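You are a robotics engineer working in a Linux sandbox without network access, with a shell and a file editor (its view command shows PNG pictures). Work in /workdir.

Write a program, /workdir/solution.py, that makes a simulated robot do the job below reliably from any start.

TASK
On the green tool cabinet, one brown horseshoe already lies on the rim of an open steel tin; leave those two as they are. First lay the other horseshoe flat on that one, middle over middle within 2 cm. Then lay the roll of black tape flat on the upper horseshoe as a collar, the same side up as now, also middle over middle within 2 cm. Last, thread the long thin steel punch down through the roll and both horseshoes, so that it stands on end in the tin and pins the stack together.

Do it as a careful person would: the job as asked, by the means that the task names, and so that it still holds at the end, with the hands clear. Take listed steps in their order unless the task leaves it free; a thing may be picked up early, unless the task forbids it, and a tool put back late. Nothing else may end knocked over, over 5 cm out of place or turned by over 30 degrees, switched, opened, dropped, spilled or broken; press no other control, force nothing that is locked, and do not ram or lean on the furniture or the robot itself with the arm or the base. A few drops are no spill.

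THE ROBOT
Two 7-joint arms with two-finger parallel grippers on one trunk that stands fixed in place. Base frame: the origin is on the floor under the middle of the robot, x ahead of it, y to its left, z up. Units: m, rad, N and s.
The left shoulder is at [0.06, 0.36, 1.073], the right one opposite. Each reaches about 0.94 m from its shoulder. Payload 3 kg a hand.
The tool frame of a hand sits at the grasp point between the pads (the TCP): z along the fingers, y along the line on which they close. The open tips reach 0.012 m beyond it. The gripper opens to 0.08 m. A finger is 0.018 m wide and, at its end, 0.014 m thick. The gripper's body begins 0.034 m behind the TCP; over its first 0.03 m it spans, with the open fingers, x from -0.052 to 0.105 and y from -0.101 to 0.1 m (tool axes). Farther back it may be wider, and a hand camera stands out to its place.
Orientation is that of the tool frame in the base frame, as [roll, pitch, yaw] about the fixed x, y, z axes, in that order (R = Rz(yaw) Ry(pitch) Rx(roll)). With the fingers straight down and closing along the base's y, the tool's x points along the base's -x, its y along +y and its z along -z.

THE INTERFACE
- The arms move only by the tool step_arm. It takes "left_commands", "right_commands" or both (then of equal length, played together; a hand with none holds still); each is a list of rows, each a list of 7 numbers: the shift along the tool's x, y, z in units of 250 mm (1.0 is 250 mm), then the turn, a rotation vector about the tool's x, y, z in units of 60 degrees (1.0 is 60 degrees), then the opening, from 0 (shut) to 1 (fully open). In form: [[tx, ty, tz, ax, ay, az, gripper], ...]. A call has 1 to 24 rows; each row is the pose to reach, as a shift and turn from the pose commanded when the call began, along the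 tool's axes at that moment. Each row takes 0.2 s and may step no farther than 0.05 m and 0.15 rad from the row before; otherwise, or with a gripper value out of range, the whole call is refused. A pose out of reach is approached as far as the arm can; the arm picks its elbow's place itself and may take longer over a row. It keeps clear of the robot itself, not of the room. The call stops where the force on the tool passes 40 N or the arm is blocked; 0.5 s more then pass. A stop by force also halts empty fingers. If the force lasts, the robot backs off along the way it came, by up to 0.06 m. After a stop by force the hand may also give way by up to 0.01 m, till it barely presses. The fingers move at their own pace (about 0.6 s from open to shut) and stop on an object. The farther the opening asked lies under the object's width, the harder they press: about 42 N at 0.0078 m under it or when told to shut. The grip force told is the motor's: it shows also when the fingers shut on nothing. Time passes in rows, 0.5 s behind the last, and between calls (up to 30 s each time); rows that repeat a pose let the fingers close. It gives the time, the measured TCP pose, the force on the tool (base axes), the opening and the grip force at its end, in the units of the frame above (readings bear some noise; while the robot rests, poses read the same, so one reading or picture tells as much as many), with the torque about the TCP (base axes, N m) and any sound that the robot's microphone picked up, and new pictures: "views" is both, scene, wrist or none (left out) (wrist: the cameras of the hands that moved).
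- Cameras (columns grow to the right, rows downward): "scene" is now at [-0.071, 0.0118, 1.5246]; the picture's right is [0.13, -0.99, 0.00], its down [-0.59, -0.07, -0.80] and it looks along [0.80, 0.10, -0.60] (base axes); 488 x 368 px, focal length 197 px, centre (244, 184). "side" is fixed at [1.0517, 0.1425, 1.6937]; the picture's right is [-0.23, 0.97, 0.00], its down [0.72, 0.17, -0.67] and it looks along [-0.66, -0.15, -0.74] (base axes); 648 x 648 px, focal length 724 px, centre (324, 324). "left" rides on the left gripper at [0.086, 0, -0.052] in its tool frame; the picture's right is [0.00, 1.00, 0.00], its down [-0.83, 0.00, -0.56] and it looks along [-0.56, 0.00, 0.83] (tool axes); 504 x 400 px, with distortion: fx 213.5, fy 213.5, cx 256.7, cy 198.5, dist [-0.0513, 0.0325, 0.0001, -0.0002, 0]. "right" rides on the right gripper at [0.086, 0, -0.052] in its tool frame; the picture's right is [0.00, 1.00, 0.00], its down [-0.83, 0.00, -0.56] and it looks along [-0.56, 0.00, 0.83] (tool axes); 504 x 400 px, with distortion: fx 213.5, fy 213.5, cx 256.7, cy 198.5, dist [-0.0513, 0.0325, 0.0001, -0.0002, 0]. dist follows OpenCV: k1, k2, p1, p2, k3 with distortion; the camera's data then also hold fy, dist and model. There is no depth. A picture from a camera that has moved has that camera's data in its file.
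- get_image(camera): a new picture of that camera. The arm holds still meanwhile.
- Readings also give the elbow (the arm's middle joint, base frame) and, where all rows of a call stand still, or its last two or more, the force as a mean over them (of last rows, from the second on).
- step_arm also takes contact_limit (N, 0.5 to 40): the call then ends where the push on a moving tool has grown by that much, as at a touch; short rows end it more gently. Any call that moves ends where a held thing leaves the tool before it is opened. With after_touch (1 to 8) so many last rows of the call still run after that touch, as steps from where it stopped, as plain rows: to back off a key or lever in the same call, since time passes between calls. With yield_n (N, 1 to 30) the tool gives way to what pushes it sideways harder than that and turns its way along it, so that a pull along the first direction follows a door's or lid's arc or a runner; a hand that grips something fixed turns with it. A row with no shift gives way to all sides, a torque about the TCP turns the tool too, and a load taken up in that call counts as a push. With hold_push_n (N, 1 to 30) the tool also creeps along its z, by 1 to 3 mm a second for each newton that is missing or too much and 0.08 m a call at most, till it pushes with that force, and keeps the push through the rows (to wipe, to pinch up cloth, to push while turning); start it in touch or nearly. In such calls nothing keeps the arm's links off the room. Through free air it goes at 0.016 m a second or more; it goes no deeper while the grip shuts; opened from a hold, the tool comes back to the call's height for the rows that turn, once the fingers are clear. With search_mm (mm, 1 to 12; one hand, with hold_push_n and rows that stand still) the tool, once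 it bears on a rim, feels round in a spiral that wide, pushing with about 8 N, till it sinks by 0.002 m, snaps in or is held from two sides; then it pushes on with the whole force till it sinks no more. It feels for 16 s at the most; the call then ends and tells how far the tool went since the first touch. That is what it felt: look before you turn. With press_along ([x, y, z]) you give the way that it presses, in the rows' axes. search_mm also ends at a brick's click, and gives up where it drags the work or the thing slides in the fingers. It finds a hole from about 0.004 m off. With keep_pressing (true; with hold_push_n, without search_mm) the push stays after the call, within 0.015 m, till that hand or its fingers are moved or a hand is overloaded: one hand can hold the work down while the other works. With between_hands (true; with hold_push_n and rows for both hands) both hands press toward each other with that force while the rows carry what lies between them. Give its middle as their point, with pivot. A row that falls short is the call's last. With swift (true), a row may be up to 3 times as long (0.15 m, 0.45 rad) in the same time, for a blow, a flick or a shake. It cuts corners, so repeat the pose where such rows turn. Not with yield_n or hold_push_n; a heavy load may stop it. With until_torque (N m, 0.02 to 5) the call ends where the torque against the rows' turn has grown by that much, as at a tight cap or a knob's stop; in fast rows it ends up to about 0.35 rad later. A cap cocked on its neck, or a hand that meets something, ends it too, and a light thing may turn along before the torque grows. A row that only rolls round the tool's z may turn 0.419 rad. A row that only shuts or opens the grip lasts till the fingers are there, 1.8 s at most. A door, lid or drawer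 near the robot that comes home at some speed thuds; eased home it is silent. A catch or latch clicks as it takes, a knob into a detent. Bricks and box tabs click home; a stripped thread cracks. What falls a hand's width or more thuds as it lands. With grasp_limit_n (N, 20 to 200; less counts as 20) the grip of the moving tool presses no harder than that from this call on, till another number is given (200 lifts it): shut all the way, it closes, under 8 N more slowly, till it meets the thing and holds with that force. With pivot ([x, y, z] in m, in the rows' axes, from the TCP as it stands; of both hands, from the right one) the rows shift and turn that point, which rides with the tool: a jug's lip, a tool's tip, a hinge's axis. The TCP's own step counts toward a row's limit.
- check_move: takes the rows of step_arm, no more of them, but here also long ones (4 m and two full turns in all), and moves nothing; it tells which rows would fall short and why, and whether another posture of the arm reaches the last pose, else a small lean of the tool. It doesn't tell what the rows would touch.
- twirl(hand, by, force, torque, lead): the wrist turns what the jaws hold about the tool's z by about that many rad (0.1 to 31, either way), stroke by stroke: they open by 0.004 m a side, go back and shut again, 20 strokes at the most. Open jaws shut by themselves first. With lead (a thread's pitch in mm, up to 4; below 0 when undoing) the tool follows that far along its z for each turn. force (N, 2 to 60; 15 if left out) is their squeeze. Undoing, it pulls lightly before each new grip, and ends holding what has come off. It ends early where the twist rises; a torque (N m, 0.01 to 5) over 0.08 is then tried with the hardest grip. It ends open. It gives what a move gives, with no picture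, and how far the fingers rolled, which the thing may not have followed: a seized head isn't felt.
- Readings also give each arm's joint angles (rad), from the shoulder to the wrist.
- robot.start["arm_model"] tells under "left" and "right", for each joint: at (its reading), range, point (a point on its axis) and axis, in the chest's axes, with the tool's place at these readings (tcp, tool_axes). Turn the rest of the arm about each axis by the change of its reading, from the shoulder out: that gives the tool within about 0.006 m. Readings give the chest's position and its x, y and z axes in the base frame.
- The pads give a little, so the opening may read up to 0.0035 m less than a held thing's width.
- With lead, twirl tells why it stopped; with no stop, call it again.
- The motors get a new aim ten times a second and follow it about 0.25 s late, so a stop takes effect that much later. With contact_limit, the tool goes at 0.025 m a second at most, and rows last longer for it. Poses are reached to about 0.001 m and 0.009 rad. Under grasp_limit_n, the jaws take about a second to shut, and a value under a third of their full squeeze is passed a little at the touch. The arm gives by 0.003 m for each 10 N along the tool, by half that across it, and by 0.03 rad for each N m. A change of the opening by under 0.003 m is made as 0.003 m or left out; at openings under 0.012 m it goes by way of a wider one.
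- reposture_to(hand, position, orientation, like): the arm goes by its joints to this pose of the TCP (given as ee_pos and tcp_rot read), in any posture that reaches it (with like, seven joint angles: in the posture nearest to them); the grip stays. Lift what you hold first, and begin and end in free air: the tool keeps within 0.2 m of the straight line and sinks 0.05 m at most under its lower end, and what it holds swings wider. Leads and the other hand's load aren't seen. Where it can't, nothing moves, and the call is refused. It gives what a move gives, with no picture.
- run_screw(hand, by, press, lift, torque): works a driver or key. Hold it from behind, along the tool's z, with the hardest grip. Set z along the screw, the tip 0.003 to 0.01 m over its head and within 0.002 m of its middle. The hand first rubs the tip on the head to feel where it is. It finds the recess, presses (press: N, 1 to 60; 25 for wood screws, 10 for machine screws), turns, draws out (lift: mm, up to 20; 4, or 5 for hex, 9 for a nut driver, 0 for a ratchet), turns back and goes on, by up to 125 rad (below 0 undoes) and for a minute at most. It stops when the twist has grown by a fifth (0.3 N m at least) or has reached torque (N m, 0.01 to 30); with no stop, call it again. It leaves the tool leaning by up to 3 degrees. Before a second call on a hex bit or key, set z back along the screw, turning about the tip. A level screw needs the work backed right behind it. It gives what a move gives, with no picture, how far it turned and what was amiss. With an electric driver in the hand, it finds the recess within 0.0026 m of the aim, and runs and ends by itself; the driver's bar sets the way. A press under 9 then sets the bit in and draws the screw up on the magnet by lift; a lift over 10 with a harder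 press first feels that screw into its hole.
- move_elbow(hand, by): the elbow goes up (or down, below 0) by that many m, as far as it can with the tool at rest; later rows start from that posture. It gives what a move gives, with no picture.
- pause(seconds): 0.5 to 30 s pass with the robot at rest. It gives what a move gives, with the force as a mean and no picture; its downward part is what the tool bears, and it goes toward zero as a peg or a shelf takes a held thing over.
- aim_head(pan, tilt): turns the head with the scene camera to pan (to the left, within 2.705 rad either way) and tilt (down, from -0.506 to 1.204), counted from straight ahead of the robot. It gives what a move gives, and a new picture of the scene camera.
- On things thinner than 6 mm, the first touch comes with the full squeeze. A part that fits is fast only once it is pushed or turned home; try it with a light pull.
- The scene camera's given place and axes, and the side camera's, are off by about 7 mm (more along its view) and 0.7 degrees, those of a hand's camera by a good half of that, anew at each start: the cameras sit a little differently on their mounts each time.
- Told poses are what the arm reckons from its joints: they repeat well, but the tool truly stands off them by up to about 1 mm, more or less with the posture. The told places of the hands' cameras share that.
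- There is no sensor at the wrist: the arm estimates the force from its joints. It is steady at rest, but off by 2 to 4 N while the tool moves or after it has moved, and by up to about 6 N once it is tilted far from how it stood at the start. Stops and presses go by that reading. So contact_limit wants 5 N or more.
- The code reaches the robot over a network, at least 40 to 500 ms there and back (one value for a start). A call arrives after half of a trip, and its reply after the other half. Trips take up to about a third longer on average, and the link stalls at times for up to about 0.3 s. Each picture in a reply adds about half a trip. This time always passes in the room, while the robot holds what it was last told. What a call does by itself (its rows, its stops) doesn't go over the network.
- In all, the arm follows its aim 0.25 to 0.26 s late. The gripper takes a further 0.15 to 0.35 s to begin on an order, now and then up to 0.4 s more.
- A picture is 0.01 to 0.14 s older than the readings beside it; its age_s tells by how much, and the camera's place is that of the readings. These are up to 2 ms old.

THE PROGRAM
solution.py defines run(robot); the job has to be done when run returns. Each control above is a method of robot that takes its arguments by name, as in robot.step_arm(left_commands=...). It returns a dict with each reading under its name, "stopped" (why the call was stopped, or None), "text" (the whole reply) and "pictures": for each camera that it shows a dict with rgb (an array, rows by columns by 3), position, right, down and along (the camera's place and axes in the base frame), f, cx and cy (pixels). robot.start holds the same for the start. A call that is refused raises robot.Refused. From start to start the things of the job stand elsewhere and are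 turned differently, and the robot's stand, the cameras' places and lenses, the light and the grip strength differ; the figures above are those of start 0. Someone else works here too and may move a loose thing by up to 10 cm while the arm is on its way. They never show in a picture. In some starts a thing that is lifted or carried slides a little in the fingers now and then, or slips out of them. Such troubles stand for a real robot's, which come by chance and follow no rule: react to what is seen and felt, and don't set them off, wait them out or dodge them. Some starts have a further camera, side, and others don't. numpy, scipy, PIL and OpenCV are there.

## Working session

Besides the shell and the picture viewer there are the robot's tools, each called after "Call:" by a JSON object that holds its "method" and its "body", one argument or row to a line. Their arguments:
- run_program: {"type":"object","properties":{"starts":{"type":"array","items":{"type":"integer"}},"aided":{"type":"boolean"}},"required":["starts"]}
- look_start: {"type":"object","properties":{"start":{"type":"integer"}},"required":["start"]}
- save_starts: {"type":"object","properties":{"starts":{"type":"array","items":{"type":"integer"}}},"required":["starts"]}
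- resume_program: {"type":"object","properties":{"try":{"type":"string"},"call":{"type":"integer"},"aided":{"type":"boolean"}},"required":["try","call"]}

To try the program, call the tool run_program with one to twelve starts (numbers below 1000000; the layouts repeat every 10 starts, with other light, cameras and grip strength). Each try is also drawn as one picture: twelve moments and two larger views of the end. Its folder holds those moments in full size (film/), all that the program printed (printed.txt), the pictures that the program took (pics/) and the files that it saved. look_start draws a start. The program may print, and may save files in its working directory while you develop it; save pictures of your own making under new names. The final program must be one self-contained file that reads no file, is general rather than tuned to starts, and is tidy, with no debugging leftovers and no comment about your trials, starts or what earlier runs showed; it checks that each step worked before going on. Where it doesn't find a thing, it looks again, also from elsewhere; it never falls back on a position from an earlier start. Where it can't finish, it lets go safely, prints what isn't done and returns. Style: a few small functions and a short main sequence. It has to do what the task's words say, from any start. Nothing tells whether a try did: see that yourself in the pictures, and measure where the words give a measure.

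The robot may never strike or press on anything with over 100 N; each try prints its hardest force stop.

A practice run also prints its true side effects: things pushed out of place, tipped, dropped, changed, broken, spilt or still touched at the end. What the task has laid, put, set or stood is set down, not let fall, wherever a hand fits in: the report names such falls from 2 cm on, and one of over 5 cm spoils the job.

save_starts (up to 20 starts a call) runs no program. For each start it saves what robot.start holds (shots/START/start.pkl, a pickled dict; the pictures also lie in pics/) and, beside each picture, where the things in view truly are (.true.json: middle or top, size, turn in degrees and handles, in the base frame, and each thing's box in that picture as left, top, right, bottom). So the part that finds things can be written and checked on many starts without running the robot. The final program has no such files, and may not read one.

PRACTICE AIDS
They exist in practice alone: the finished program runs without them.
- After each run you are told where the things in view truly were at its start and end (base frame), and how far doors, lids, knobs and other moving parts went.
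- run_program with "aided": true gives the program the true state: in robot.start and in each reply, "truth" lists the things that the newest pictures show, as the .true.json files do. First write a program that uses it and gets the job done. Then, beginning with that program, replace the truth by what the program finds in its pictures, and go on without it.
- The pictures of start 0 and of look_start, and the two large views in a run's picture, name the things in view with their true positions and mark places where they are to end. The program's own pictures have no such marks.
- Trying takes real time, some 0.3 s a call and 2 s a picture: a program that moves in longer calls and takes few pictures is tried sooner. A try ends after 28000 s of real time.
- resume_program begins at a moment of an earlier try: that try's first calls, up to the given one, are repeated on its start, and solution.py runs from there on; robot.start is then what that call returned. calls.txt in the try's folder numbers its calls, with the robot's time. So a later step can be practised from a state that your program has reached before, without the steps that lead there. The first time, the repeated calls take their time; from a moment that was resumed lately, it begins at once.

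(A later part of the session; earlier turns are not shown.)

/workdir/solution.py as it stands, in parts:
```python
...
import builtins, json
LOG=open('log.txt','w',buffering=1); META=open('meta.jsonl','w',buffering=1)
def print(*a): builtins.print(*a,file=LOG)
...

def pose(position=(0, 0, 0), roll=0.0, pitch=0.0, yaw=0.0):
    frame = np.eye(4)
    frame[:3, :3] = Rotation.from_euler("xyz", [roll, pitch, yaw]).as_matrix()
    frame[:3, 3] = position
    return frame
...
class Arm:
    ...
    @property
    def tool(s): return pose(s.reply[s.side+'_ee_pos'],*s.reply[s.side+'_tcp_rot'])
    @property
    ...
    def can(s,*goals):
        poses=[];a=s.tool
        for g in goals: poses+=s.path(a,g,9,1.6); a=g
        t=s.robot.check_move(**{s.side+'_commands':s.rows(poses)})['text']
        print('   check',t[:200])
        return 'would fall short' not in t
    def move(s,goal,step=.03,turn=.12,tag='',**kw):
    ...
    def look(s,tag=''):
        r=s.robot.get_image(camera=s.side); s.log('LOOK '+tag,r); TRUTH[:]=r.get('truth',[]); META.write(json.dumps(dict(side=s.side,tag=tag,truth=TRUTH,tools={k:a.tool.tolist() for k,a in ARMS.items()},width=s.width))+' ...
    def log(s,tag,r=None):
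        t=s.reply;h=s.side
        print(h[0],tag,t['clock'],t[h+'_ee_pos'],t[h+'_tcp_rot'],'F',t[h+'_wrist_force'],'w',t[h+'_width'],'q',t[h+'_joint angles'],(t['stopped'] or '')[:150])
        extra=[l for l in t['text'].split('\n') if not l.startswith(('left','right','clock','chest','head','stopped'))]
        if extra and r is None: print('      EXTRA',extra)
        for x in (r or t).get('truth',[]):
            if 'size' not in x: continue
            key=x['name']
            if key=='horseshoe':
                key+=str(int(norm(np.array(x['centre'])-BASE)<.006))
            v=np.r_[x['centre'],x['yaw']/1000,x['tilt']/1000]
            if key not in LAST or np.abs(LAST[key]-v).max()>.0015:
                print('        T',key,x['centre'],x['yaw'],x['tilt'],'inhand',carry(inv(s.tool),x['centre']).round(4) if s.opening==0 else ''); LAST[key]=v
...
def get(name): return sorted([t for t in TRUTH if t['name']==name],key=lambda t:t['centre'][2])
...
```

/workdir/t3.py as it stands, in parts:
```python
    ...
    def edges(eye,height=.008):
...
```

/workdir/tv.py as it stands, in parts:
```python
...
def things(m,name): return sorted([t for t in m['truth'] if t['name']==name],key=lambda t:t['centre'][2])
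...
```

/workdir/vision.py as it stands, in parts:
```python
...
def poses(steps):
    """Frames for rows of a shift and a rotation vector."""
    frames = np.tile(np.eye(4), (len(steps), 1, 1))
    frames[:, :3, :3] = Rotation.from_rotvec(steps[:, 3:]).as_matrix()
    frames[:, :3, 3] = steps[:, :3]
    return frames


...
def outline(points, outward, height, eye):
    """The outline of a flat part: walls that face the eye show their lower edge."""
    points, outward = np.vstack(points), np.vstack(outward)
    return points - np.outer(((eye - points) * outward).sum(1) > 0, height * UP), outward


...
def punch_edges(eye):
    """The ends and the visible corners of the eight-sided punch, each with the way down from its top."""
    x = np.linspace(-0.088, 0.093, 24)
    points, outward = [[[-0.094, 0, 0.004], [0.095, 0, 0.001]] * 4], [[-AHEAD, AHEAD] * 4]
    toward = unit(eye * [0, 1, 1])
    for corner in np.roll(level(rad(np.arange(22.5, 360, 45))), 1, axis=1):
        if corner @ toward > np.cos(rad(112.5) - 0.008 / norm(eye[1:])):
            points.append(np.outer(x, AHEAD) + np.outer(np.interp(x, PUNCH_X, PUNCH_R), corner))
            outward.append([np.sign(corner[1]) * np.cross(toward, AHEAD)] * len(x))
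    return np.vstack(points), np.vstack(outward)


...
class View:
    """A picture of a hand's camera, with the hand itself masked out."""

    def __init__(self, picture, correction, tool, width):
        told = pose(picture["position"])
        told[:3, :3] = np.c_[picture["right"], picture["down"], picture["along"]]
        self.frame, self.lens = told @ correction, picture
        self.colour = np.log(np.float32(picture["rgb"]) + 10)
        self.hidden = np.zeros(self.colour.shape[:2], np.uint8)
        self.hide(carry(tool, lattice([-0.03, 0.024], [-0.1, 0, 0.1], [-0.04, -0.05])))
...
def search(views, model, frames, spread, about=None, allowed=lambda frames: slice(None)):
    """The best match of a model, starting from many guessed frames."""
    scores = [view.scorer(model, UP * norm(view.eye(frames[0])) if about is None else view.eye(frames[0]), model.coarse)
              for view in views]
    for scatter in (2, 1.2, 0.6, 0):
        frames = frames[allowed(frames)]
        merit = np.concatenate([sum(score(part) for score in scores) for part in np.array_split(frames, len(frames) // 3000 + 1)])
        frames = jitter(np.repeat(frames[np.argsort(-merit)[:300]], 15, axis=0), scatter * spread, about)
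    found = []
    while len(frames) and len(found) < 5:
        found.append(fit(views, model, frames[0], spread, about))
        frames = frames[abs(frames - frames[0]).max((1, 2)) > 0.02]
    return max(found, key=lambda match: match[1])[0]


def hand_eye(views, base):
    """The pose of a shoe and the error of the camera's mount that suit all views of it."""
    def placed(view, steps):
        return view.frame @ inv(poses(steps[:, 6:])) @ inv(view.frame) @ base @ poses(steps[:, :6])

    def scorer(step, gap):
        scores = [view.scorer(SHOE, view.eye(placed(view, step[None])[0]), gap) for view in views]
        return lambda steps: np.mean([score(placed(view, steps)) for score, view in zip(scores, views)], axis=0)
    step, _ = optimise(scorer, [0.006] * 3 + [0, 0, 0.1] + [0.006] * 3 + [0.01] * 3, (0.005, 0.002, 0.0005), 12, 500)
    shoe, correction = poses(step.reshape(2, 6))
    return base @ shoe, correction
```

```bash
cd /workdir && grep -h "check" runs/005_*/log.txt | cut -c1-160 | sort | uniq -c | sort -rn | head -5; cat > main.py <<'EOF'
"""Stack a horseshoe and a roll of tape on the horseshoe on the tin, and pin the stack with the punch."""
from collections import namedtuple

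import cv2
import numpy as np
from scipy.spatial.transform import Rotation

inv, norm, rad = np.linalg.inv, np.linalg.norm, np.radians
AHEAD, LEFT, UP = np.eye(3)
RANDOM = np.random.default_rng(0)
ATTEMPTS = 8

# Sizes in m. A ring's frame lies in the middle of its top; a shoe's toe and the punch's tip are toward +x.
SHOE_OUTER, SHOE_INNER, SHOE_HEEL = np.array([0.0635, 0.059, 1]), np.array([0.0445, 0.042, 1]), rad(144)
CORE_INNER, CORE_OUTER, ROLL_OUTER = 0.038, 0.0412, 0.0575
SHOE_HEIGHT, ROLL_HEIGHT, TIN_HEIGHT, TIN_FLOOR = 0.008, 0.048, 0.06, 0.004
PUNCH_X, PUNCH_R = [-0.095, -0.088, 0.021, 0.095], [0.0055, 0.008, 0.008, 0.0023]
TRAY_HALF, LIP = np.array([0.222, 0.332]), 0.01
OPEN, AJAR = 0.08, 0.044


class Trouble(Exception):
    """A step did not go as planned."""


def require(condition, otherwise):
    if not condition:
        raise Trouble(otherwise)


# ---------------------------------------------------------------- geometry

def pose(position=(0, 0, 0), roll=0.0, pitch=0.0, yaw=0.0):
    frame = np.eye(4)
    frame[:3, :3] = Rotation.from_euler("xyz", [roll, pitch, yaw]).as_matrix()
    frame[:3, 3] = position
    return frame


def poses(steps):
    """Frames for rows of a shift and a rotation vector."""
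    frames = np.tile(np.eye(4), (len(steps), 1, 1))
    frames[:, :3, :3] = Rotation.from_rotvec(steps[:, 3:]).as_matrix()
    frames[:, :3, 3] = steps[:, :3]
    return frames


def carry(frame, points):
    return np.asarray(points) @ frame[:3, :3].T + frame[:3, 3]


def raised(frame, by):
    return pose(by * UP) @ frame


def apart(a, b):
    return norm(a[:3, 3] - b[:3, 3])


def turned(a, b):
    return Rotation.from_matrix(a[:3, :3].T @ b[:3, :3]).magnitude()


def unit(v):
    return v / norm(v, axis=-1, keepdims=True)


def wrap(angle):
    return (angle + np.pi) % (2 * np.pi) - np.pi


def heading(v):
    return np.arctan2(v[1], v[0])


def level(angle):
    return np.stack([np.cos(angle), np.sin(angle), 0 * angle], axis=-1)


def lattice(xs, ys, zs):
    return np.stack(np.meshgrid(xs, ys, zs), axis=-1).reshape(-1, 3)


def strewn(frame, half, count):
    """Frames with any yaw, strewn over a box round the given one."""
    return frame @ poses(RANDOM.uniform(-1, 1, (count, 6)) * [*half, 0, 0, np.pi])


def jitter(frames, spread, about=None):
    steps = poses(RANDOM.normal(0, spread, (len(frames), 6)))
    return frames @ steps if about is None else about @ steps @ inv(about) @ frames


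# ---------------------------------------------------------------- models of the things: edge points and their outward sides

def outline(points, outward, height, eye):
    """The outline of a flat part: walls that face the eye show their lower edge."""
    points, outward = np.vstack(points), np.vstack(outward)
    return points - np.outer(((eye - points) * outward).sum(1) > 0, height * UP), outward


def shoe_edges(eye, height=0.007):
    arc = level(np.linspace(-0.98, 0.98, 36) * SHOE_HEEL)
    points, outward = [arc * SHOE_OUTER, arc * SHOE_INNER], [unit(arc / SHOE_OUTER), -unit(arc / SHOE_INNER)]
    for side in (-1, 1):
        points.append(level(side * SHOE_HEEL) * np.linspace(SHOE_INNER, SHOE_OUTER, 6)[1:-1])
        outward.append([level(side * (SHOE_HEEL + np.pi / 2))] * 4)
    return outline(points, outward, height, eye)


def core_edges(eye):
    circle = level(rad(np.arange(0, 360, 10.0)))
    return np.r_[circle * CORE_OUTER, circle * CORE_INNER], np.r_[circle, -circle]


def tray_edges(eye):
    points, outward = [], []
    for side in level(rad([0, 90, 180, 270])):
        points.append((side + np.outer(np.linspace(-0.95, 0.95, 16), np.cross(UP, side))) * [*TRAY_HALF, 0] + LIP * UP)
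        outward.append([-side] * 16)
    return outline(points, outward, LIP / 2, eye)


def punch_edges(eye):
    """The ends and the visible corners of the eight-sided punch, each with the way down from its top."""
    x = np.linspace(-0.088, 0.093, 24)
    points, outward = [[[-0.094, 0, 0.004], [0.095, 0, 0.001]] * 3], [[-AHEAD, AHEAD] * 3]
    toward = unit(eye * [0, 1, 1])
    for corner in np.roll(level(rad(np.arange(22.5, 360, 45))), 1, axis=1):
        if corner @ toward > np.cos(rad(112.5) - 0.008 / norm(eye[1:])):
            points.append(np.outer(x, AHEAD) + np.outer(np.interp(x, PUNCH_X, PUNCH_R), corner))
            outward.append([np.sign(corner[1]) * np.cross(toward, AHEAD)] * len(x))
    return np.vstack(points), np.vstack(outward)


# tint: the mix of log colours that falls outward across an edge; shade: the weight of a step in brightness either way;
# coarse: the first width of the edges; spread: the reach of a fit (shift, turn); height: of the frame over its support.
Model = namedtuple("Model", "name edges tint shade coarse spread height")
SHOE = Model("horseshoe", shoe_edges, (7, -5.6, -1.4), 0, 0.006, np.array([0.004, 0.004, 0, 0, 0, 0.3]), SHOE_HEIGHT)
ROLL = Model("roll", core_edges, (3, 5, -5), 0, 0.004, np.array([0.004, 0.004, 0, 0, 0, 0]), ROLL_HEIGHT)
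PUNCH = Model("punch", punch_edges, (1.6, 1.6, 1.6), 0, 0.002, np.array([0.01, 0.003, 0, 0, 0, 0.03]), 0.008)
TRAY = Model("cabinet's top", tray_edges, (-7, 8, 0.5), 0, 0.006, np.array([0.008, 0.008, 0, 0, 0, 0.02]), 0)
SHOE_PAIR = SHOE._replace(edges=lambda eye: shoe_edges(eye, 0.015))
RAISED_PUNCH = PUNCH._replace(tint=(0, 0, 0), shade=1.5)
BLUE = (-0.5, -0.5, 1)


# ---------------------------------------------------------------- vision

class View:
    """A picture of a hand's camera, with the hand itself masked out."""

    def __init__(self, picture, correction, tool, width):
        told = pose(picture["position"])
        told[:3, :3] = np.c_[picture["right"], picture["down"], picture["along"]]
        self.frame, self.lens = told @ correction, picture
        self.colour = np.log(np.float32(picture["rgb"]) + 10)
        self.hidden = np.zeros(self.colour.shape[:2], np.uint8)
        self.hide(carry(tool, lattice([-0.03, 0.024], [-0.1, 0, 0.1], [-0.04, -0.05])))
        pad = lattice([-0.009, 0.009], [0.002, 0.013], [0.011, -0.012])
        link = np.r_[lattice([-0.009, 0.009], [0.008, 0.013], [-0.003]), lattice([-0.009, 0.012], [0.014, 0.028], [-0.036])]
        for part in (pad, link):
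            for side in (-1, 1):
                self.hide(carry(tool, (part + width / 2 * LEFT) * [1, side, 1]))

    def pixels(self, local):
        lens = self.lens
        k1, k2 = np.float32(lens.get("dist", [0, 0])[:2])
        depth = np.maximum(local[..., 2], 1e-3)
        x, y = local[..., 0] / depth, local[..., 1] / depth
        r2 = np.minimum(x * x + y * y, 2)
        scale = 1 + r2 * (k1 + r2 * k2)
        return np.float32(lens["cx"] + lens["f"] * scale * x), np.float32(lens["cy"] + lens.get("fy", lens["f"]) * scale * y)

    def hide(self, points):
        spots = np.stack(self.pixels(carry(inv(self.frame), points)), axis=-1)
        cv2.fillConvexPoly(self.hidden, cv2.convexHull(np.int32(spots.round())), 1)

    def eye(self, frame):
        return carry(inv(frame), self.frame[:3, 3])

    def sampler(self, tints, blur):
        """A function that reads mixes of the log colours at points in the camera's frame; NaN where hidden."""
        layer = cv2.GaussianBlur(self.colour @ np.float32(tints).T, (0, 0), blur)
        layer[self.hidden > 0] = np.nan
        return lambda local: cv2.remap(layer, *self.pixels(local), cv2.INTER_LINEAR, borderValue=[np.nan] * 2)

    def contrasts(self, model, eye, gap):
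        """A function that gives, for frames of the model, the contrast across each of its edge points."""
        points, outward = model.edges(eye)
        pixel = norm(eye) / self.lens["f"]
        gap = max(gap, pixel)
        sample = self.sampler([model.tint, [model.shade] * 3], 0.6 * gap / pixel)
        probes = np.float32(np.r_[points - gap * outward, points + gap * outward])

        def across(frames):
            local = np.float32(inv(self.frame) @ frames)
            inside, outside = np.split(sample((local[:, :3, :3] @ probes.T + local[:, :3, 3:]).transpose(0, 2, 1)), 2, axis=1)
            return (inside - outside)[..., 0] + abs(inside - outside)[..., 1]
        return across

    def scorer(self, model, eye, gap):
        across = self.contrasts(model, eye, gap)
        return lambda frames: np.nan_to_num(np.tanh(across(frames))).mean(1)

    def shows(self, model, frame):
        """The share of the model's edge points that the picture bears out; a few may be hidden."""
        contrast = self.contrasts(model, self.eye(frame), 0.001)(frame[None])
        return (contrast > 0.2).sum() / max(np.isfinite(contrast).sum(), 0.75 * contrast.size)


def merit(views, model, frame):
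    return np.mean([view.scorer(model, view.eye(frame), 0.0005)(frame[None])[0] for view in views])


def optimise(views, model, placed, spread, rounds=6):
    """Cross-entropy search, from coarse edges to fine ones, for the step with which placed(view, steps) suits the views."""
    best, cover = np.zeros(len(spread)), np.diag(spread ** 2)
    for gap in (model.coarse, model.coarse / 2.5, 0.0005):
        scores = [view.scorer(model, view.eye(placed(view, best[None])[0]), gap) for view in views]
        for _ in range(rounds):
            trials = RANDOM.multivariate_normal(best, cover, 50 * len(spread))
            worth = np.mean([score(placed(view, trials)) for score, view in zip(scores, views)], axis=0)
            worth -= 0.002 * ((trials / (spread + 1e-6)) ** 2).sum(1)
            elite = trials[np.argsort(worth)[-len(trials) // 10:]]
            cover = 0.3 * cover + 0.7 * (elite - best).T @ (elite - best) / len(elite)
            best = elite.mean(0)
    return best * (spread > 0)


def fit(views, model, frame, spread=None, about=None):
    """The best match near a frame, which is shifted and turned in its own axes or in those of `about`."""
    about = frame if about is None else about

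    def placed(view, steps):
        return about @ poses(steps) @ inv(about) @ frame
    return placed(None, optimise(views, model, placed, model.spread if spread is None else spread)[None])[0]


def search(views, model, frames, spread, about=None):
    """The best match of a model, starting from many guessed frames."""
    eyes = [UP * norm(view.eye(frames[0])) if about is None else view.eye(frames[0]) for view in views]
    scores = [view.scorer(model, eye, model.coarse) for view, eye in zip(views, eyes)]
    for scatter in (2, 1.2, 0.6, 0):
        parts = np.array_split(frames, len(frames) // 3000 + 1)
        worth = np.concatenate([sum(score(part) for score in scores) for part in parts])
        frames = jitter(np.repeat(frames[np.argsort(-worth)[:300]], 15, axis=0), scatter * spread, about)
    found = []
    while len(frames) and len(found) < 6:
        found += [fit(views, model, frames[0] @ pose(yaw=yaw), spread, about) for yaw in ([0, np.pi] if about is None else [0])]
        frames = frames[abs(frames - frames[0]).max((1, 2)) > 0.03]
    return max(found, key=lambda frame: merit(views, model, frame))


def confirmed(views, model, frame, least=0.75):
    return frame if max(view.shows(model, frame) for view in views) > least else None


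def hand_eye(views, shoe):
    """The frame of a shoe and the error of the camera's mount that suit all views of it."""
    def placed(view, steps):
        return view.frame @ inv(poses(steps[:, 6:])) @ inv(view.frame) @ shoe @ poses(steps[:, :6])
    step = optimise(views, SHOE, placed, np.array([0.006] * 3 + [0, 0, 0.1] + [0.006] * 3 + [0.01] * 3), rounds=12)
    require(min(view.shows(SHOE, placed(view, step[None])[0]) for view in views) > 0.6, "the views of the horseshoe disagree")
    shift, correction = poses(step.reshape(2, 6))
    return shoe @ shift, correction


# ---------------------------------------------------------------- arms

class Arm:
    def __init__(self, robot, side):
        self.robot, self.side, self.sign = robot, side, 1 if side == "left" else -1
        self.reply, self.opening, self.correction = robot.start, OPEN, np.eye(4)
        self.shoulder = np.add(robot.start["chest position"], [0.06, 0.36 * self.sign, 0])
        self.mount = inv(self.tool) @ self.look().frame
        self.trail = []

    @property
    def tool(self):
        return pose(self.reply[self.side + "_ee_pos"], *self.reply[self.side + "_tcp_rot"])

    @property
    def holds(self):
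        return self.opening == 0 and self.reply[self.side + "_width"] > 0.008

    def look(self):
        self.reply = self.robot.get_image(camera=self.side)
        return View(self.reply["pictures"][self.side], self.correction, self.tool, self.reply[self.side + "_width"])

    def coordinates(self, tool):
        """Position and angles, the yaw counted so that a straight path keeps the last joint within its range."""
        roll, pitch, yaw = Rotation.from_matrix(tool[:3, :3]).as_euler("xyz")
        middle = np.pi + heading(tool[:3, 3] - self.shoulder) - self.sign * np.pi / 4
        return np.r_[tool[:3, 3], roll % (2 * np.pi), pitch, middle + wrap(yaw - middle)]

    def path(self, start, goals, step, turn):
        frames = []
        for a, b in zip(map(self.coordinates, [start, *goals]), map(self.coordinates, goals)):
            count = int(max(norm(b[:3] - a[:3]) / step, abs(b[3:] - a[3:]).sum() / turn)) + 1
            frames += [pose(c[:3], *c[3:]) for c in np.linspace(a, b, count + 1)[1:]]
        return frames

    def commands(self, start, frames, openings=None):
        steps = inv(start) @ np.array(frames)
        openings = np.broadcast_to(self.opening if openings is None else openings, len(frames))
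        rows = np.c_[steps[:, :3, 3] / 0.25, Rotation.from_matrix(steps[:, :3, :3]).as_rotvec() / rad(60), openings / OPEN]
        return {self.side + "_commands": rows.tolist()}

    def strain(self, tool):
        """Zero well within the arm's reach and the wrist's range, one at their ends."""
        along = tool[:3, 2]
        back = self.shoulder - tool[:3, 3] + 0.207 * along
        side = unit(back - along * (along @ back))
        twist = self.sign * np.arctan2(side @ tool[:3, 1], side @ tool[:3, 0])
        return max((norm(back - 0.088 * side) - 0.62) / 0.095, (abs(wrap(twist + np.pi / 4)) - 2.0) / 0.75, 0)

    def reaches(self, *goals):
        reply = self.robot.check_move(**self.commands(self.tool, self.path(self.tool, goals, 1, 1.6)))
        return "would fall short" not in reply["text"]

    def run(self, goals, step, **options):
        """Go through the goals until the end or a stop."""
        start = self.tool
        frames = self.path(start, goals, step, 0.13)
        for first in range(0, len(frames), 24):
            part = frames[first:first + 24]
            self.reply = self.robot.step_arm(**self.commands(start, part), **options)
            start = part[-1]
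            require(self.opening > 0 or self.holds, "it slipped out of the fingers")
            if self.reply["stopped"]:
                return
            require(apart(self.tool, start) < 0.008 and turned(self.tool, start) < 0.06, "the arm fell short")

    def move(self, *goals, step=0.03):
        self.run(goals, step)
        require(not self.reply["stopped"], "the arm was stopped")
        self.trail += goals

    def lower(self, goal, margin, beyond=0.0):
        """Go down to a goal, and on by `beyond`, until the first touch, which must not come before the margin."""
        self.run([raised(goal, margin)], 0.005, contact_limit=8)
        require(not self.reply["stopped"], "something is in the way")
        self.run([raised(goal, -beyond)], 0.001, contact_limit=5)
        require(self.reply["stopped"] or not beyond, "there is nothing to set it on")

    def grip(self, *openings):
        self.opening = openings[-1]
        self.reply = self.robot.step_arm(**self.commands(self.tool, [self.tool] * len(openings), openings))

    def travel(self, goal, height):
        """Go to a goal, keeping at or over a height until the hand is over it."""
        start, end = (raised(frame, max(height - frame[2, 3], 0)) for frame in (self.tool, goal))
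        self.move(start, end, goal, step=0.04)

    def facing(self, eye, target, roll=0.0):
        """The tool's frame that puts the camera at `eye`, aimed at a target."""
        along = unit(target - eye)
        right = unit(np.cross(UP, along))
        camera = pose(eye)
        camera[:3, :3] = np.c_[right, np.cross(along, right), along]
        return camera @ pose(yaw=roll) @ inv(self.mount)


def hand_points(opening):
    """Points on the fingers, the gripper's body, its camera and the wrist, in the tool's frame."""
    half = opening / 2
    return np.r_[lattice([-0.009, 0.009], [-half - 0.014, -half, half, half + 0.014], [0.012]),
                 lattice([-0.009, 0.009], [-half - 0.026, half + 0.026], [-0.015]),
                 lattice([-0.032, 0, 0.032], np.linspace(-0.102, 0.102, 9), [-0.034, -0.07]),
                 lattice(np.linspace(-0.052, 0.105, 7), [-0.025, 0.025], [-0.034, -0.07]),
                 lattice([-0.05, 0.05], [-0.05, 0.05], [-0.11, -0.16, -0.21])]


# ---------------------------------------------------------------- what is known of the cabinet's top

Post = namedtuple("Post", "top radius")


class Bench:
    def __init__(self, robot):
        self.arms = [Arm(robot, "left"), Arm(robot, "right")]
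        self.middle = np.array([0.65, 0.0, 0.95])
        self.tray = self.measure = None
        self.stack, self.loose, self.posts, self.views = [], {}, {}, []
        self.attempt = 0

    @property
    def safe(self):
        """A height at which a hand clears everything."""
        return max((post.top[2] for posts in self.posts.values() for post in posts), default=1.15) + 0.05

    def other(self, arm):
        return self.arms[arm is self.arms[0]]

    def vantage(self, arm):
        return np.array([0.4, 0.24 * arm.sign, self.middle[2] + 0.37])

    def watch(self, arm, target, aside=(0, 0, 0)):
        arm.opening = OPEN
        arm.travel(arm.facing(self.vantage(arm) + aside, target), self.safe)
        return arm.look()

    def make_room(self, arm):
        """Move the other arm out of this one's way."""
        idle = self.other(arm)
        idle.travel(idle.facing(self.vantage(idle) + [-0.02, 0.18 * idle.sign, 0.04], self.middle + 0.1 * AHEAD), self.safe)

    def survey(self):
        """Look over the top with both hands; on later attempts from other places."""
        aside = min(self.attempt, 1) * RANDOM.uniform([0, -0.03, -0.04], [0.12, 0.05, 0.04])
        self.views = [self.watch(arm, self.middle + [0.14, 0.13 * arm.sign, 0], aside * [1, arm.sign, 1]) for arm in self.arms]

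    def hide(self, posts):
        for top, radius in posts:
            rim = top + (radius + 0.004) * level(rad(np.arange(0, 360, 20.0)))
            for view in self.views:
                view.hide(np.r_[rim, rim - (top[2] - self.tray[2, 3]) * UP])

    def hide_lip(self):
        corners = level(rad(np.arange(45, 406, 90.0))) * np.sqrt(2) * [*(TRAY_HALF + LIP / 2), 0]
        points = np.vstack([np.linspace(a, b, 5) for a, b in zip(corners, corners[1:])])
        block = lattice([-0.005, 0.005], [-0.005, 0.005], [-0.002, LIP + 0.002])
        for view in self.views:
            for a, b in zip(points, points[1:]):
                view.hide(carry(self.tray, np.r_[a + block, b + block]))

    def inside(self, points):
        """How far points lie within the lip."""
        return (TRAY_HALF - abs(carry(inv(self.tray), points)[..., :2])).min(-1)

    def room(self, points, without=None):
        """The least distance of points from the lip and from the things."""
        gaps = [np.maximum(abs(self.inside(points) + LIP / 2) - LIP / 2, points[:, 2] - self.tray[2, 3] - LIP)]
        for top, radius in (post for name, posts in self.posts.items() if name != without for post in posts):
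            gaps.append(np.maximum(norm(points[:, :2] - top[:2], axis=1) - radius, points[:, 2] - top[2]))
        return np.min(gaps)

    def note(self, model, frame):
        self.loose[model.name] = frame
        if frame is None:
            self.posts.pop(model.name, None)
            return
        if model is PUNCH:
            self.posts[model.name] = [Post(carry(frame, [x, 0, 0.008]), 0.01) for x in np.linspace(-0.088, 0.088, 13)]
        else:
            self.posts[model.name] = [Post(frame[:3, 3], SHOE_OUTER[0] if model is SHOE else ROLL_OUTER)]
        self.hide(self.posts[model.name])

    def find_on_stack(self, model, height):
        """A ring that lies level at a height over the lowest shoe, wherever the tin stands now."""
        frames = strewn(raised(self.stack[0], height), [0.11, 0.11, 0], 15000)
        return confirmed(self.views, model, search(self.views, model, frames, model.spread))

    def find_loose(self, *models):
        """Find the things that still lie on the top."""
        self.posts["stack"] = [Post(frame[:3, 3], SHOE_OUTER[0]) for frame in self.stack]
        self.hide(self.posts["stack"] + self.posts["measure"])
        for model in models:
            if model is PUNCH:
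                self.hide_lip()
            frames = strewn(raised(self.tray, model.height), [*TRAY_HALF, 0], 250000 if model is PUNCH else 50000)
            frames = frames[self.inside(frames[:, :3, 3]) > (0.005 if model is PUNCH else 0.05)]
            frame = search(self.views, model, frames, model.spread)
            self.note(model, confirmed(self.views, model, frame, 0.5 if model is PUNCH else 0.75))

    def find_measure(self):
        """The tape measure is the one blue thing on the top."""
        points = carry(self.tray, lattice(*(np.arange(-half, half, 0.005) for half in TRAY_HALF), [0.035]))
        blues = [view.sampler([BLUE, BLUE], 3)(carry(inv(view.frame), points)[None])[0, :, 0] for view in self.views]
        blue = np.nan_to_num(blues).mean(0)
        self.posts["measure"] = [Post(points[blue.argmax()] + [0.016, 0, 0.035], 0.045)] if blue.max() > 0.2 else []


def calibrate(bench, arm, shoe):
    """Look at the shoe on the tin from four sides, to find it and the error of the hand's camera."""
    bench.make_room(arm)
    arm.correction, views, target = np.eye(4), [], shoe[:3, 3]
    for distance, swing, slope, roll, beyond in ((0.3, 0, 45, 0, 0), (0.2, 0, 40, 60, 0), (0.2, 0, 40, -60, 0), (0.18, 20, 55, 0, 0.07)):
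        along = level(heading(target - arm.shoulder) + rad(swing)) * np.sin(rad(slope)) - UP * np.cos(rad(slope))
        arm.move(arm.facing(target - distance * along, target + beyond * UP, rad(roll)), step=0.04)
        views.append(arm.look())
    shoe, arm.correction = hand_eye(views, shoe)
    bench.watch(arm, bench.middle)
    return shoe


def get_bearings(bench):
    """Find the shoe on the tin, which is the higher one, and from it the cabinet's top."""
    bench.survey()
    shoes = []
    for _ in range(2):
        frames = strewn(pose(bench.middle + 0.05 * UP), [0.3, 0.45, 0.12], 200000)
        shoes.append(search(bench.views, SHOE, frames, SHOE.spread + [0, 0, 0.005, 0, 0, 0]))
        require(confirmed(bench.views, SHOE, shoes[-1], 0.6) is not None, "two horseshoes are not to be seen")
        for view in bench.views:
            view.hide(carry(shoes[-1], 0.07 * level(rad(np.arange(0, 360, 20.0)))))
    lower, upper = sorted(shoes, key=lambda frame: frame[2, 3])
    require(upper[2, 3] - lower[2, 3] > TIN_HEIGHT / 2, "no horseshoe lies on the tin")
    first, second = (calibrate(bench, arm, upper) for arm in bench.arms)
    base = pose((first[:3, 3] + second[:3, 3]) / 2 - 0.0015 * UP, yaw=heading(second[:3, 0]))
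    table = pose(base[:3, 3] - (TIN_HEIGHT + SHOE_HEIGHT) * UP)
    bench.survey()
    bench.tray = search(bench.views, TRAY, strewn(table, [*TRAY_HALF, 0], 200000), TRAY.spread)
    require(confirmed(bench.views, TRAY, bench.tray, 0.35) is not None, "the cabinet's rim is not to be seen")
    bench.middle, bench.stack = bench.tray[:3, 3], [base]
    bench.find_measure()
    return True


# ---------------------------------------------------------------- picking up and holding

def choose(bench, plans):
    """The cheapest plan that its arm can carry out; later attempts try other ones."""
    plans = sorted(plans, key=lambda plan: plan[0] + 0.5 * bench.attempt * RANDOM.random())
    for _, arm, grip, waypoints in plans[:40]:
        bench.make_room(arm)
        if arm.reaches(raised(grip, bench.safe - grip[2, 3]), grip, *waypoints[::len(waypoints) // 4 + 1], waypoints[-1]):
            return arm, grip, waypoints
    raise Trouble("no hand can get at it")


def pick(bench, arm, model, grip):
    """Approach a thing, following it by eye, and shut the fingers on it. Returns its frame in the tool's."""
    frame = bench.loose[model.name]
    held = inv(grip) @ frame
    arm.opening = AJAR
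    for rise in (max(bench.safe - grip[2, 3], 0.09), 0.045 if model is ROLL else 0.03):
        arm.travel(raised(frame @ inv(held), rise), bench.safe if arm.tool[2, 3] > bench.safe + 0.05 else 0)
        view = arm.look()
        seen = confirmed([view], model, fit([view], model, frame), 0.45 if model is PUNCH else 0.65)
        require(seen is not None and apart(seen, frame) < 0.015, "it has moved")
        frame = seen
    grip = frame @ inv(held)
    arm.lower(grip, 0.003)
    arm.grip(0, 0)
    require(arm.holds and arm.reply[arm.side + "_width"] < 0.026, "the fingers did not get hold of it")
    arm.trail = [arm.tool]
    return inv(arm.tool) @ frame


def ring_in_hand(arm, model, held):
    """Where a ring sits in the fingers now; `held` unless the picture shows that it slid."""
    view, tool = arm.look(), arm.tool
    model = model._replace(shade=0.7 if model is SHOE else 0, coarse=model.coarse / 2)
    spread = np.array([0.005, 0.0015, 0.005, 0.07, 0.2, 0.05])
    frame = tool @ held
    near = fit([view], model, frame, spread / 8, tool)
    seen = search([view], model, jitter(np.tile(frame, (20000, 1, 1)), spread, tool), spread / 5, tool)
    slid = apart(seen, frame) > 0.004 or turned(seen, frame) > rad(4)
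    better = merit([view], model, seen) > 1.1 * merit([view], model, near) and view.shows(model, seen) > 0.5
    return inv(tool) @ seen if slid and better else held


def put_back(arm):
    """Carry what is held back along its way, and set it down where it lay."""
    first, *later = arm.trail
    arm.move(*(raised(frame, 0.012) for frame in [arm.tool, *later[::-1]] if frame[2, 3] > first[2, 3] + 0.01), raised(first, 0.02), step=0.02)
    arm.run([raised(first, -0.005)], 0.002, contact_limit=6)


def let_go(bench):
    """After trouble, set down what is held and lift the hands clear."""
    for arm in bench.arms:
        try:
            if arm.holds:
                put_back(arm)
        except Trouble:
            if arm.holds:
                arm.run([raised(arm.tool, -0.2)], 0.004, contact_limit=6)
        if arm.opening == 0:
            arm.grip(AJAR, AJAR)


# ---------------------------------------------------------------- the horseshoe and the roll

def ring_grips(model):
    """Grips on a ring's wall from above, in its frame, each with a cost: a shoe hangs best from its toe."""
    for angle in rad(np.arange(-120, 121, 10) if model is SHOE else np.arange(0, 360, 10)):
        if model is SHOE:
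            wall = (SHOE_OUTER + SHOE_INNER) / 2
            point, across, cost = level(angle) * wall + 0.0055 * UP, heading(level(angle) / wall), abs(angle) / 4
        else:
            point, across, cost = level(angle) * (CORE_INNER + ROLL_OUTER) / 2 - 0.016 * UP, angle, 0
        for side in (-1, 1):
            yield pose(point, np.pi, 0, across + side * np.pi / 2), cost


def ring_plans(bench, model, goal):
    """Ways to grip a ring and lay it at a goal: cost, arm, grip and the tool's frame at the goal."""
    turns = rad(np.arange(-90, 91, 10) if model is SHOE else np.arange(-180, 180, 15))
    goals = [(goal @ pose(yaw=turn), (turn / 2) ** 2 if model is SHOE else 0) for turn in turns]
    for local, cost in ring_grips(model):
        grip = bench.loose[model.name] @ local
        room = bench.room(carry(grip, hand_points(AJAR)), without=model.name)
        for arm in bench.arms:
            strain = arm.strain(raised(grip, 0.06))
            if room > 0.001 and strain < 1:
                places = [(4 * arm.strain(raised(frame @ local, 0.04)) ** 2 + extra, frame @ local) for frame, extra in goals]
                extra, place = min(places, key=lambda option: option[0] + 0.1 * turned(grip, option[1]))
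                swing = abs(arm.coordinates(grip)[5] - arm.coordinates(place)[5])
                extra += 4 * strain ** 2 + 100 * max(0.015 - room, 0) + 0.1 * swing + 2 * norm(grip[:3, 3] - arm.shoulder)
                yield cost + extra, arm, grip, [place]


def lay(bench, model):
    """Lay a ring flat on the stack, middle over middle."""
    require(bench.loose[model.name] is not None, "it is not to be seen")
    arm, grip, (place,) = choose(bench, ring_plans(bench, model, raised(bench.stack[-1], model.height)))
    goal = place @ inv(grip) @ bench.loose[model.name]
    held = pick(bench, arm, model, grip)
    arm.move(raised(arm.tool, max(place[2, 3] - grip[2, 3], 0) + 0.025), step=0.015)
    held = ring_in_hand(arm, model, held)
    arm.move(raised(goal @ inv(held), 0.025), step=0.02)
    held = ring_in_hand(arm, model, held)
    arm.move(raised(goal @ inv(held), 0.02), step=0.01)
    arm.lower(goal @ inv(held), 0.01, beyond=0.008)
    arm.grip(0.04, 0.04)
    arm.move(raised(arm.tool, 0.05), step=0.015)


def centred(frame, below):
    return frame is not None and norm(frame[:2, 3] - below[:2, 3]) < 0.013


def shoe_step(bench):
    """Check the stack, and lay the shoe on it unless it lies there. Returns whether it does."""
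    bench.survey()
    base, pair = bench.find_on_stack(SHOE, 0), bench.find_on_stack(SHOE_PAIR, SHOE_HEIGHT)
    require(base is not None or pair is not None, "the horseshoe on the tin is not to be seen")
    stacked = pair is not None and (base is None or merit(bench.views, SHOE_PAIR, pair) > merit(bench.views, SHOE, base))
    if not stacked:
        bench.stack = [base]
    bench.find_loose(SHOE, ROLL, PUNCH)
    if stacked and bench.loose[SHOE.name] is None:
        if centred(pair, bench.stack[0]):
            bench.stack.append(pair)
            return True
        bench.loose[SHOE.name] = pair
    lay(bench, SHOE)
    return False


def roll_step(bench):
    """Check the stack, and lay the roll on it unless it lies there. Returns whether it does."""
    bench.survey()
    roll = bench.find_on_stack(ROLL, SHOE_HEIGHT + ROLL_HEIGHT)
    if centred(roll, bench.stack[1]):
        bench.stack.append(roll)
        bench.note(ROLL, None)
        return True
    if roll is None:
        pair = bench.find_on_stack(SHOE_PAIR, SHOE_HEIGHT)
        require(pair is not None, "the horseshoes are not to be seen")
        bench.stack = [raised(pair, -SHOE_HEIGHT), pair]
        bench.find_loose(ROLL, PUNCH)
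    else:
        bench.note(ROLL, roll)
    lay(bench, ROLL)
    return False


# ---------------------------------------------------------------- the punch

PUNCH_GRIP = pose([-0.06, 0, 0.0085], np.pi, rad(-35))
TO_TIP = pose([PUNCH_X[-1], 0, 0])


def bearing(arm, point):
    """The yaw of the punch as it is tipped upright: the fingers then point a little inward of the arm's reach."""
    return np.pi + heading(point - arm.shoulder) - arm.sign * rad(35)


def raising(arm, punch, spot):
    """Frames of the punch as it is raised like a pole: its tip keeps low, so that its weight cannot swing it in the fingers."""
    tip = carry(punch, PUNCH_X[-1] * AHEAD)
    first = arm.coordinates(punch @ PUNCH_GRIP)[5]
    frames = []
    for share in np.linspace(0, 1, 13)[1:]:
        point = tip + (spot - tip) * share * [1, 1, 0] + 0.02 * share ** 3 * UP
        yaw = first + (bearing(arm, spot) - first) * share ** 2
        frames.append(pose(point, 0, share * np.pi / 2, yaw) @ inv(TO_TIP))
    return frames


def punch_plans(bench):
    """Ways to grip the punch and raise it at a free spot that the other hand sees."""
    punch, stack = bench.loose[PUNCH.name], bench.stack[-1][:3, 3]
    grip, tip = punch @ PUNCH_GRIP, carry(punch, PUNCH_X[-1] * AHEAD)
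    shaft = lattice(np.linspace(-0.095, 0.095, 9), [-0.008, 0.008], [0])
    require(bench.room(carry(grip, hand_points(AJAR)), without=PUNCH.name) > 0.001, "there is no room for the fingers")
    for arm in bench.arms:
        eye = bench.vantage(bench.other(arm))
        for spot in tip + lattice(np.linspace(-0.15, 0.15, 9), np.linspace(-0.15, 0.15, 9), [0]):
            frames = raising(arm, punch, spot)
            tools = [frame @ PUNCH_GRIP for frame in frames]
            points = [carry(tool, hand_points(0.016)) for tool in tools] + [carry(frame, shaft) for frame in frames[2:]]
            room = bench.room(np.vstack(points), without=PUNCH.name)
            strain = max(arm.strain(tool) for tool in [grip, *tools[2::3]])
            in_line = abs(level(heading(spot - eye) + np.pi / 2) @ (stack - eye))
            if room > 0 and strain < 1 and bench.inside(spot) > 0.04:
                cost = 100 * max(0.025 - room, 0) + 4 * strain ** 2 + 3 * norm(spot - tip) + 2 * norm(spot - arm.shoulder)
                yield cost + 10 * max(0.13 - bench.inside(spot), 0) + 20 * max(0.09 - in_line, 0), arm, grip, tools


def punch_in_hand(bench, arm, held, swing):
    """Where the punch sits in the fingers, as the other hand sees it from the side; `held` if that is unclear."""
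    frame = arm.tool @ held
    view = bench.watch(bench.other(arm), frame[:3, 3] + 0.04 * UP)
    spread = np.array([0.003, 0.001, 0.003, 0.003, swing, 0.003])
    frames = jitter(np.tile(frame, (8000, 1, 1)), spread, arm.tool)
    seen = search([view], RAISED_PUNCH, frames, np.array([0.0015, 0.0005, 0.0015, 0.002, 0.02, 0.002]), arm.tool)
    return inv(arm.tool) @ seen if view.shows(RAISED_PUNCH, seen) > 0.55 else held


def thread(bench):
    """Stand the punch in the tin, off the middle, and ease it against the roll's nearer wall, where it leans least."""
    require(bench.loose[PUNCH.name] is not None, "it is not to be seen")
    arm, grip, tools = choose(bench, punch_plans(bench))
    upright = tools[-1] @ inv(PUNCH_GRIP)
    held = pick(bench, arm, PUNCH, grip)
    arm.move(*(frame @ inv(held) for frame in raising(arm, arm.tool @ held, carry(upright @ TO_TIP, [0, 0, 0]))), step=0.02)
    held = punch_in_hand(bench, arm, held, 0.3)
    roll = bench.stack[-1][:3, 3]
    floor = pose([*roll[:2], bench.tray[2, 3] + TIN_FLOOR], yaw=bearing(arm, roll))
    goal = floor @ pose(-0.014 * arm.sign * LEFT, arm.sign * rad(4)) @ pose(pitch=np.pi / 2) @ inv(TO_TIP)
    rise = roll[2] - floor[2, 3] + 0.025
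    arm.move(raised(upright, goal[2, 3] + rise - upright[2, 3]) @ inv(held), raised(goal, rise) @ inv(held), step=0.02)
    held = punch_in_hand(bench, arm, held, 0.05)
    arm.move(raised(goal, rise) @ inv(held), step=0.01)
    arm.lower(goal @ inv(held), 0.012, beyond=0.015)
    arm.grip(*np.arange(0.016, 0.062, 0.003))
    arm.move(raised(arm.tool @ pose(-0.07 * UP), 0.025), step=0.015)


def standing_punch(bench):
    """The punch as it stands in the tin and sticks out of the roll, or None."""
    roll = bench.stack[-1][:3, 3]
    bench.hide([Post(roll, CORE_INNER)])
    tips, necks = (radius * np.sqrt(RANDOM.random((40000, 1))) * level(RANDOM.uniform(0, 2 * np.pi, 40000)) for radius in (0.04, 0.032))
    depth = roll[2] - bench.tray[2, 3] - TIN_FLOOR
    lean = np.cross(UP, unit(necks - tips + depth * UP))
    frames = poses(np.c_[roll + tips - depth * UP, lean]) @ pose(pitch=np.pi / 2) @ inv(TO_TIP)
    return frames


def punch_step(bench):
    """Check the stack, and thread the punch unless it stands there. Returns whether it does."""
    bench.survey()
    roll = bench.find_on_stack(ROLL, SHOE_HEIGHT + ROLL_HEIGHT)
    require(roll is not None, "the roll is not to be seen")
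    bench.stack[-1] = roll
    bench.find_loose(PUNCH)
    if bench.loose[PUNCH.name] is None:
        return True
    thread(bench)
    bench.posts["standing"] = [Post(roll[:3, 3] + 0.075 * UP, 0.06)]
    return False


# ---------------------------------------------------------------- the job

def persist(bench, step, robot):
    """Repeat a step until its own check passes. Returns what stands in its way, or None."""
    trouble = "it did not stay"
    for bench.attempt in range(ATTEMPTS):
        try:
            if step(bench):
                return None
        except (Trouble, robot.Refused) as error:
            trouble = str(error)
            let_go(bench)
    return trouble


def run(robot):
    bench = Bench(robot)
    steps = {"find the tin": get_bearings, "lay the horseshoe": shoe_step, "lay the roll": roll_step, "thread the punch": punch_step}
    for number, step in enumerate(steps.values()):
        trouble = persist(bench, step, robot)
        if trouble:
            print(f"Not done: {', '.join(list(steps)[number:])} ({trouble}).")
            return
    print("Done: the horseshoes and the roll are stacked, and the punch stands in the tin.")
EOF
cat > debug.py <<'EOF'


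# ================= development logging only
import json as _json, time as _time, sys as _sys, traceback as _tb
_LOG = open('log.txt', 'w', buffering=1); _META = open('meta.jsonl', 'w', buffering=1)
_T = {'truth': [], 'last': {}, 'bench': None}
def _log(*a): print(*a, file=_LOG)
def _v(F): return None if F is None else np.r_[F[:3, 3] * 1000, np.degrees(Rotation.from_matrix(F[:3, :3]).as_euler('xyz'))].round(1).tolist()
def _callers():
    f = _sys._getframe(2); out = []
    while f and len(out) < 8:
        if not f.f_code.co_name.startswith(('_', '<')): out.append(f.f_code.co_name)
        f = f.f_back
    return '<'.join(o for o in out if o not in ('run', 'persist'))[:60]
class _Spy:
    def __init__(s, robot): s.robot = robot; s.start = robot.start; s.Refused = robot.Refused; s.n = 0
    def __getattr__(s, name):
        def _call(**kw):
            s.n += 1
            try: r = getattr(s.robot, name)(**kw)
            except Exception as e:
                _log(s.n, name, 'REFUSED', str(e)[:300]); raise
            h = kw.get('camera') or kw.get('hand') or ('left' if 'left_commands' in kw else 'right')
            who = _callers()
            if name == 'check_move': _log(s.n, h[0], 'check', r['text'][:200].replace('\n', ' ')); return r
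            if h + '_ee_pos' not in r: _log(s.n, name, 'keys', list(r)); return r
            _log(s.n, h[0], who, r['clock'], r[h + '_ee_pos'], r[h + '_tcp_rot'], 'F', r[h + '_wrist_force'], 'w', r[h + '_width'], 'q', r[h + '_joint angles'], ('STOP ' + r['stopped'][:120]) if r['stopped'] else '')
            extra = [l for l in r['text'].split('\n') if not l.startswith(('left_', 'right_', 'clock', 'chest', 'head', 'stopped'))]
            if extra and name != 'get_image': _log('      EXTRA', extra)
            if name == 'get_image':
                b = _T['bench']
                _META.write(_json.dumps(dict(n=s.n, side=h, tag=who, truth=r.get('truth', []), width=r[h + '_width'],
                    tools={k: pose(r[k + '_ee_pos'], *r[k + '_tcp_rot']).tolist() for k in ('left', 'right')},
                    cal={a.side: a.correction.tolist() for a in b.arms} if b else None)) + '\n')
            for x in r.get('truth', []):
                if 'size' not in x or 'drawer' in x['name']: continue
                v = np.r_[x['centre'], x['yaw'] / 1000, x['tilt'] / 1000]; L = _T['last'].setdefault(x['name'], [])
                if not any(np.abs(o - v).max() <= .0015 for o in (L[-1:] + [o for o in L[:2] if x['name'] == 'horseshoe'])):
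                    tool = pose(r[h + '_ee_pos'], *r[h + '_tcp_rot'])
                    _log('        T', x['name'], x['centre'], x['yaw'], x['tilt'], ('inhand %s' % (carry(inv(tool), x['centre']) * 1000).round(1)) if .008 < r[h + '_width'] < .027 else ''); L.append(v)
            return r
        return _call
def _wrap(name, show):
    old = globals()[name]
    def _new(*a, **k):
        t = _time.process_time(); r = old(*a, **k); _log('   *', name, show(r, *a, **k), 'cpu %.1f' % (_time.process_time() - t)); return r
    globals()[name] = _new
_wrap('confirmed', lambda r, views, model, frame, least=.75: (model.name, 'yes' if r is not None else 'NO', _v(frame), [round(float(v.shows(model, frame)), 2) for v in views], round(float(merit(views, model, frame)), 3)))
_wrap('hand_eye', lambda r, *a: (_v(r[0]), _v(r[1])))
_wrap('ring_in_hand', lambda r, arm, model, held: (_v(r), 'same' if r is held else 'SLID from %s' % _v(held)))
_wrap('punch_in_hand', lambda r, bench, arm, held, *a: (_v(r), 'theta %.1f' % np.degrees(np.arctan2(r[2, 0], r[0, 0])), 'UNCLEAR' if r is held else ''))
_wrap('choose', lambda r, *a: (r[0].side, _v(r[1]), _v(r[2][-1])))
_old_let_go = let_go
def let_go(bench, *a):
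    _log('TROUBLE', _sys.exc_info()[1], [f.name for f in _tb.extract_tb(_sys.exc_info()[2])][1:]); return _old_let_go(bench, *a)
_old_init = Bench.__init__
def _init(s, robot): _old_init(s, robot); _T['bench'] = s
Bench.__init__ = _init
_old_run = run
def run(robot): _old_run(_Spy(robot))
EOF
cat main.py debug.py > solution.py && python -c "import ast;ast.parse(open('solution.py').read())"; wc -l main.py
```

```text
     20    check every row is in reach
      1    check left hand would fall short: row 5, 6 (row 5: joint 7 at its end (1 is at the shoulder); short by 0.028 m and 0.716 rad; another posture of the arm reac
      1    check left hand would fall short: row 2 (row 2: the arm would meet the other arm; short by 0.01 m and 0.052 rad; another posture of the arm reaches the last 
784 main.py
```

Call:
{"method": "run_program", "body": {
  "starts": [20,21],
  "aided": true
}}

```text
start 20: the program crashed; ended at 0 s after 1 calls; force stops 0; side effects: none; picture: runs/006_start20/film.png
truly, at the start (base frame, m): horseshoe middle [0.516, -0.129, 0.964], turned 40.0 degrees; horseshoe middle [0.686, -0.004, 1.024], turned 23.0 degrees; duct tape middle [0.658, 0.248, 0.984], turned -96.0 degrees; hot punch middle [0.555, 0.08, 0.968], turned -90.0 degrees; offcut tin middle [0.689, -0.011, 0.99], turned 22.0 degrees; tape measure middle [0.819, -0.14, 0.993], turned -90.0 degrees; top tool cabinet drawer middle [0.581, 0.08, 0.872], slid to 0.0 (shut 0.0, open 0.375)
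truly, at the end (base frame, m): horseshoe middle [0.516, -0.129, 0.964], turned 40.0 degrees; horseshoe middle [0.686, -0.004, 1.024], turned 23.0 degrees; duct tape middle [0.658, 0.248, 0.984], turned -96.0 degrees; hot punch middle [0.555, 0.08, 0.968], turned -90.0 degrees; offcut tin middle [0.689, -0.011, 0.99], turned 22.0 degrees; tape measure middle [0.819, -0.14, 0.993], turned -90.0 degrees; top tool cabinet drawer middle [0.581, 0.08, 0.872], slid to 0.0 (shut 0.0, open 0.375)
truly, parts that move: top tool cabinet drawer slides from 0 (shut) to 375 (open) mm: 0 at the start, 0 to 0 on the way, 0 at the end
Traceback (most recent call last):
  File "solution.py", line 844, in run
    def run(robot): _old_run(_Spy(robot))
                    ~~~~~~~~^^^^^^^^^^^^^
  File "solution.py", line 777, in run
    bench = Bench(robot)
  File "solution.py", line 841, in _init
    def _init(s, robot): _old_init(s, robot); _T['bench'] = s
                         ~~~~~~~~~^^^^^^^^^^
  File "solution.py", line 382, in __init__
    self.arms = [Arm(robot, "left"), Arm(robot, "right")]
                 ~~~^^^^^^^^^^^^^^^
  File "solution.py", line 276, in __init__
    self.mount = inv(self.tool) @ self.look().frame
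                                  ~~~~~~~~~^^
  File "solution.py", line 289, in look
    return View(self.reply["pictures"][self.side], self.correction, self.tool, self.reply[self.side + "_width"])
                                                                    ^^^^^^^^^
  File "solution.py", line 281, in tool
    return pose(self.reply[self.side + "_ee_pos"], *self.reply[self.side + "_tcp_rot"])
                ~~~~~~~~~~^^^^^^^^^^^^^^^^^^^^^^^
KeyError: 'left_ee_pos'

start 21: the program crashed; ended at 0 s after 1 calls; force stops 0; side effects: none; picture: runs/006_start21/film.png
truly, at the start (base frame, m): horseshoe middle [0.644, -0.228, 0.964], turned -70.0 degrees; horseshoe middle [0.735, 0.019, 1.024], turned 114.0 degrees; duct tape middle [0.79, 0.171, 0.984], turned -71.0 degrees; hot punch middle [0.555, 0.03, 0.968], turned -90.0 degrees; offcut tin middle [0.742, 0.022, 0.99], turned 114.0 degrees
truly, at the end (base frame, m): horseshoe middle [0.644, -0.228, 0.964], turned -70.0 degrees; horseshoe middle [0.735, 0.019, 1.024], turned 114.0 degrees; duct tape middle [0.79, 0.171, 0.984], turned -71.0 degrees; hot punch middle [0.555, 0.03, 0.968], turned -90.0 degrees; offcut tin middle [0.742, 0.022, 0.99], turned 114.0 degrees
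Traceback (most recent call last):
  File "solution.py", line 844, in run
    def run(robot): _old_run(_Spy(robot))
                    ~~~~~~~~^^^^^^^^^^^^^
  File "solution.py", line 777, in run
    bench = Bench(robot)
  File "solution.py", line 841, in _init
    def _init(s, robot): _old_init(s, robot); _T['bench'] = s
                         ~~~~~~~~~^^^^^^^^^^
  File "solution.py", line 382, in __init__
    self.arms = [Arm(robot, "left"), Arm(robot, "right")]
                 ~~~^^^^^^^^^^^^^^^
  File "solution.py", line 276, in __init__
    self.mount = inv(self.tool) @ self.look().frame
                                  ~~~~~~~~~^^
  File "solution.py", line 289, in look
    return View(self.reply["pictures"][self.side], self.correction, self.tool, self.reply[self.side + "_width"])
                                                                    ^^^^^^^^^
  File "solution.py", line 281, in tool
    return pose(self.reply[self.side + "_ee_pos"], *self.reply[self.side + "_tcp_rot"])
                ~~~~~~~~~~^^^^^^^^^^^^^^^^^^^^^^^
KeyError: 'left_ee_pos'
```

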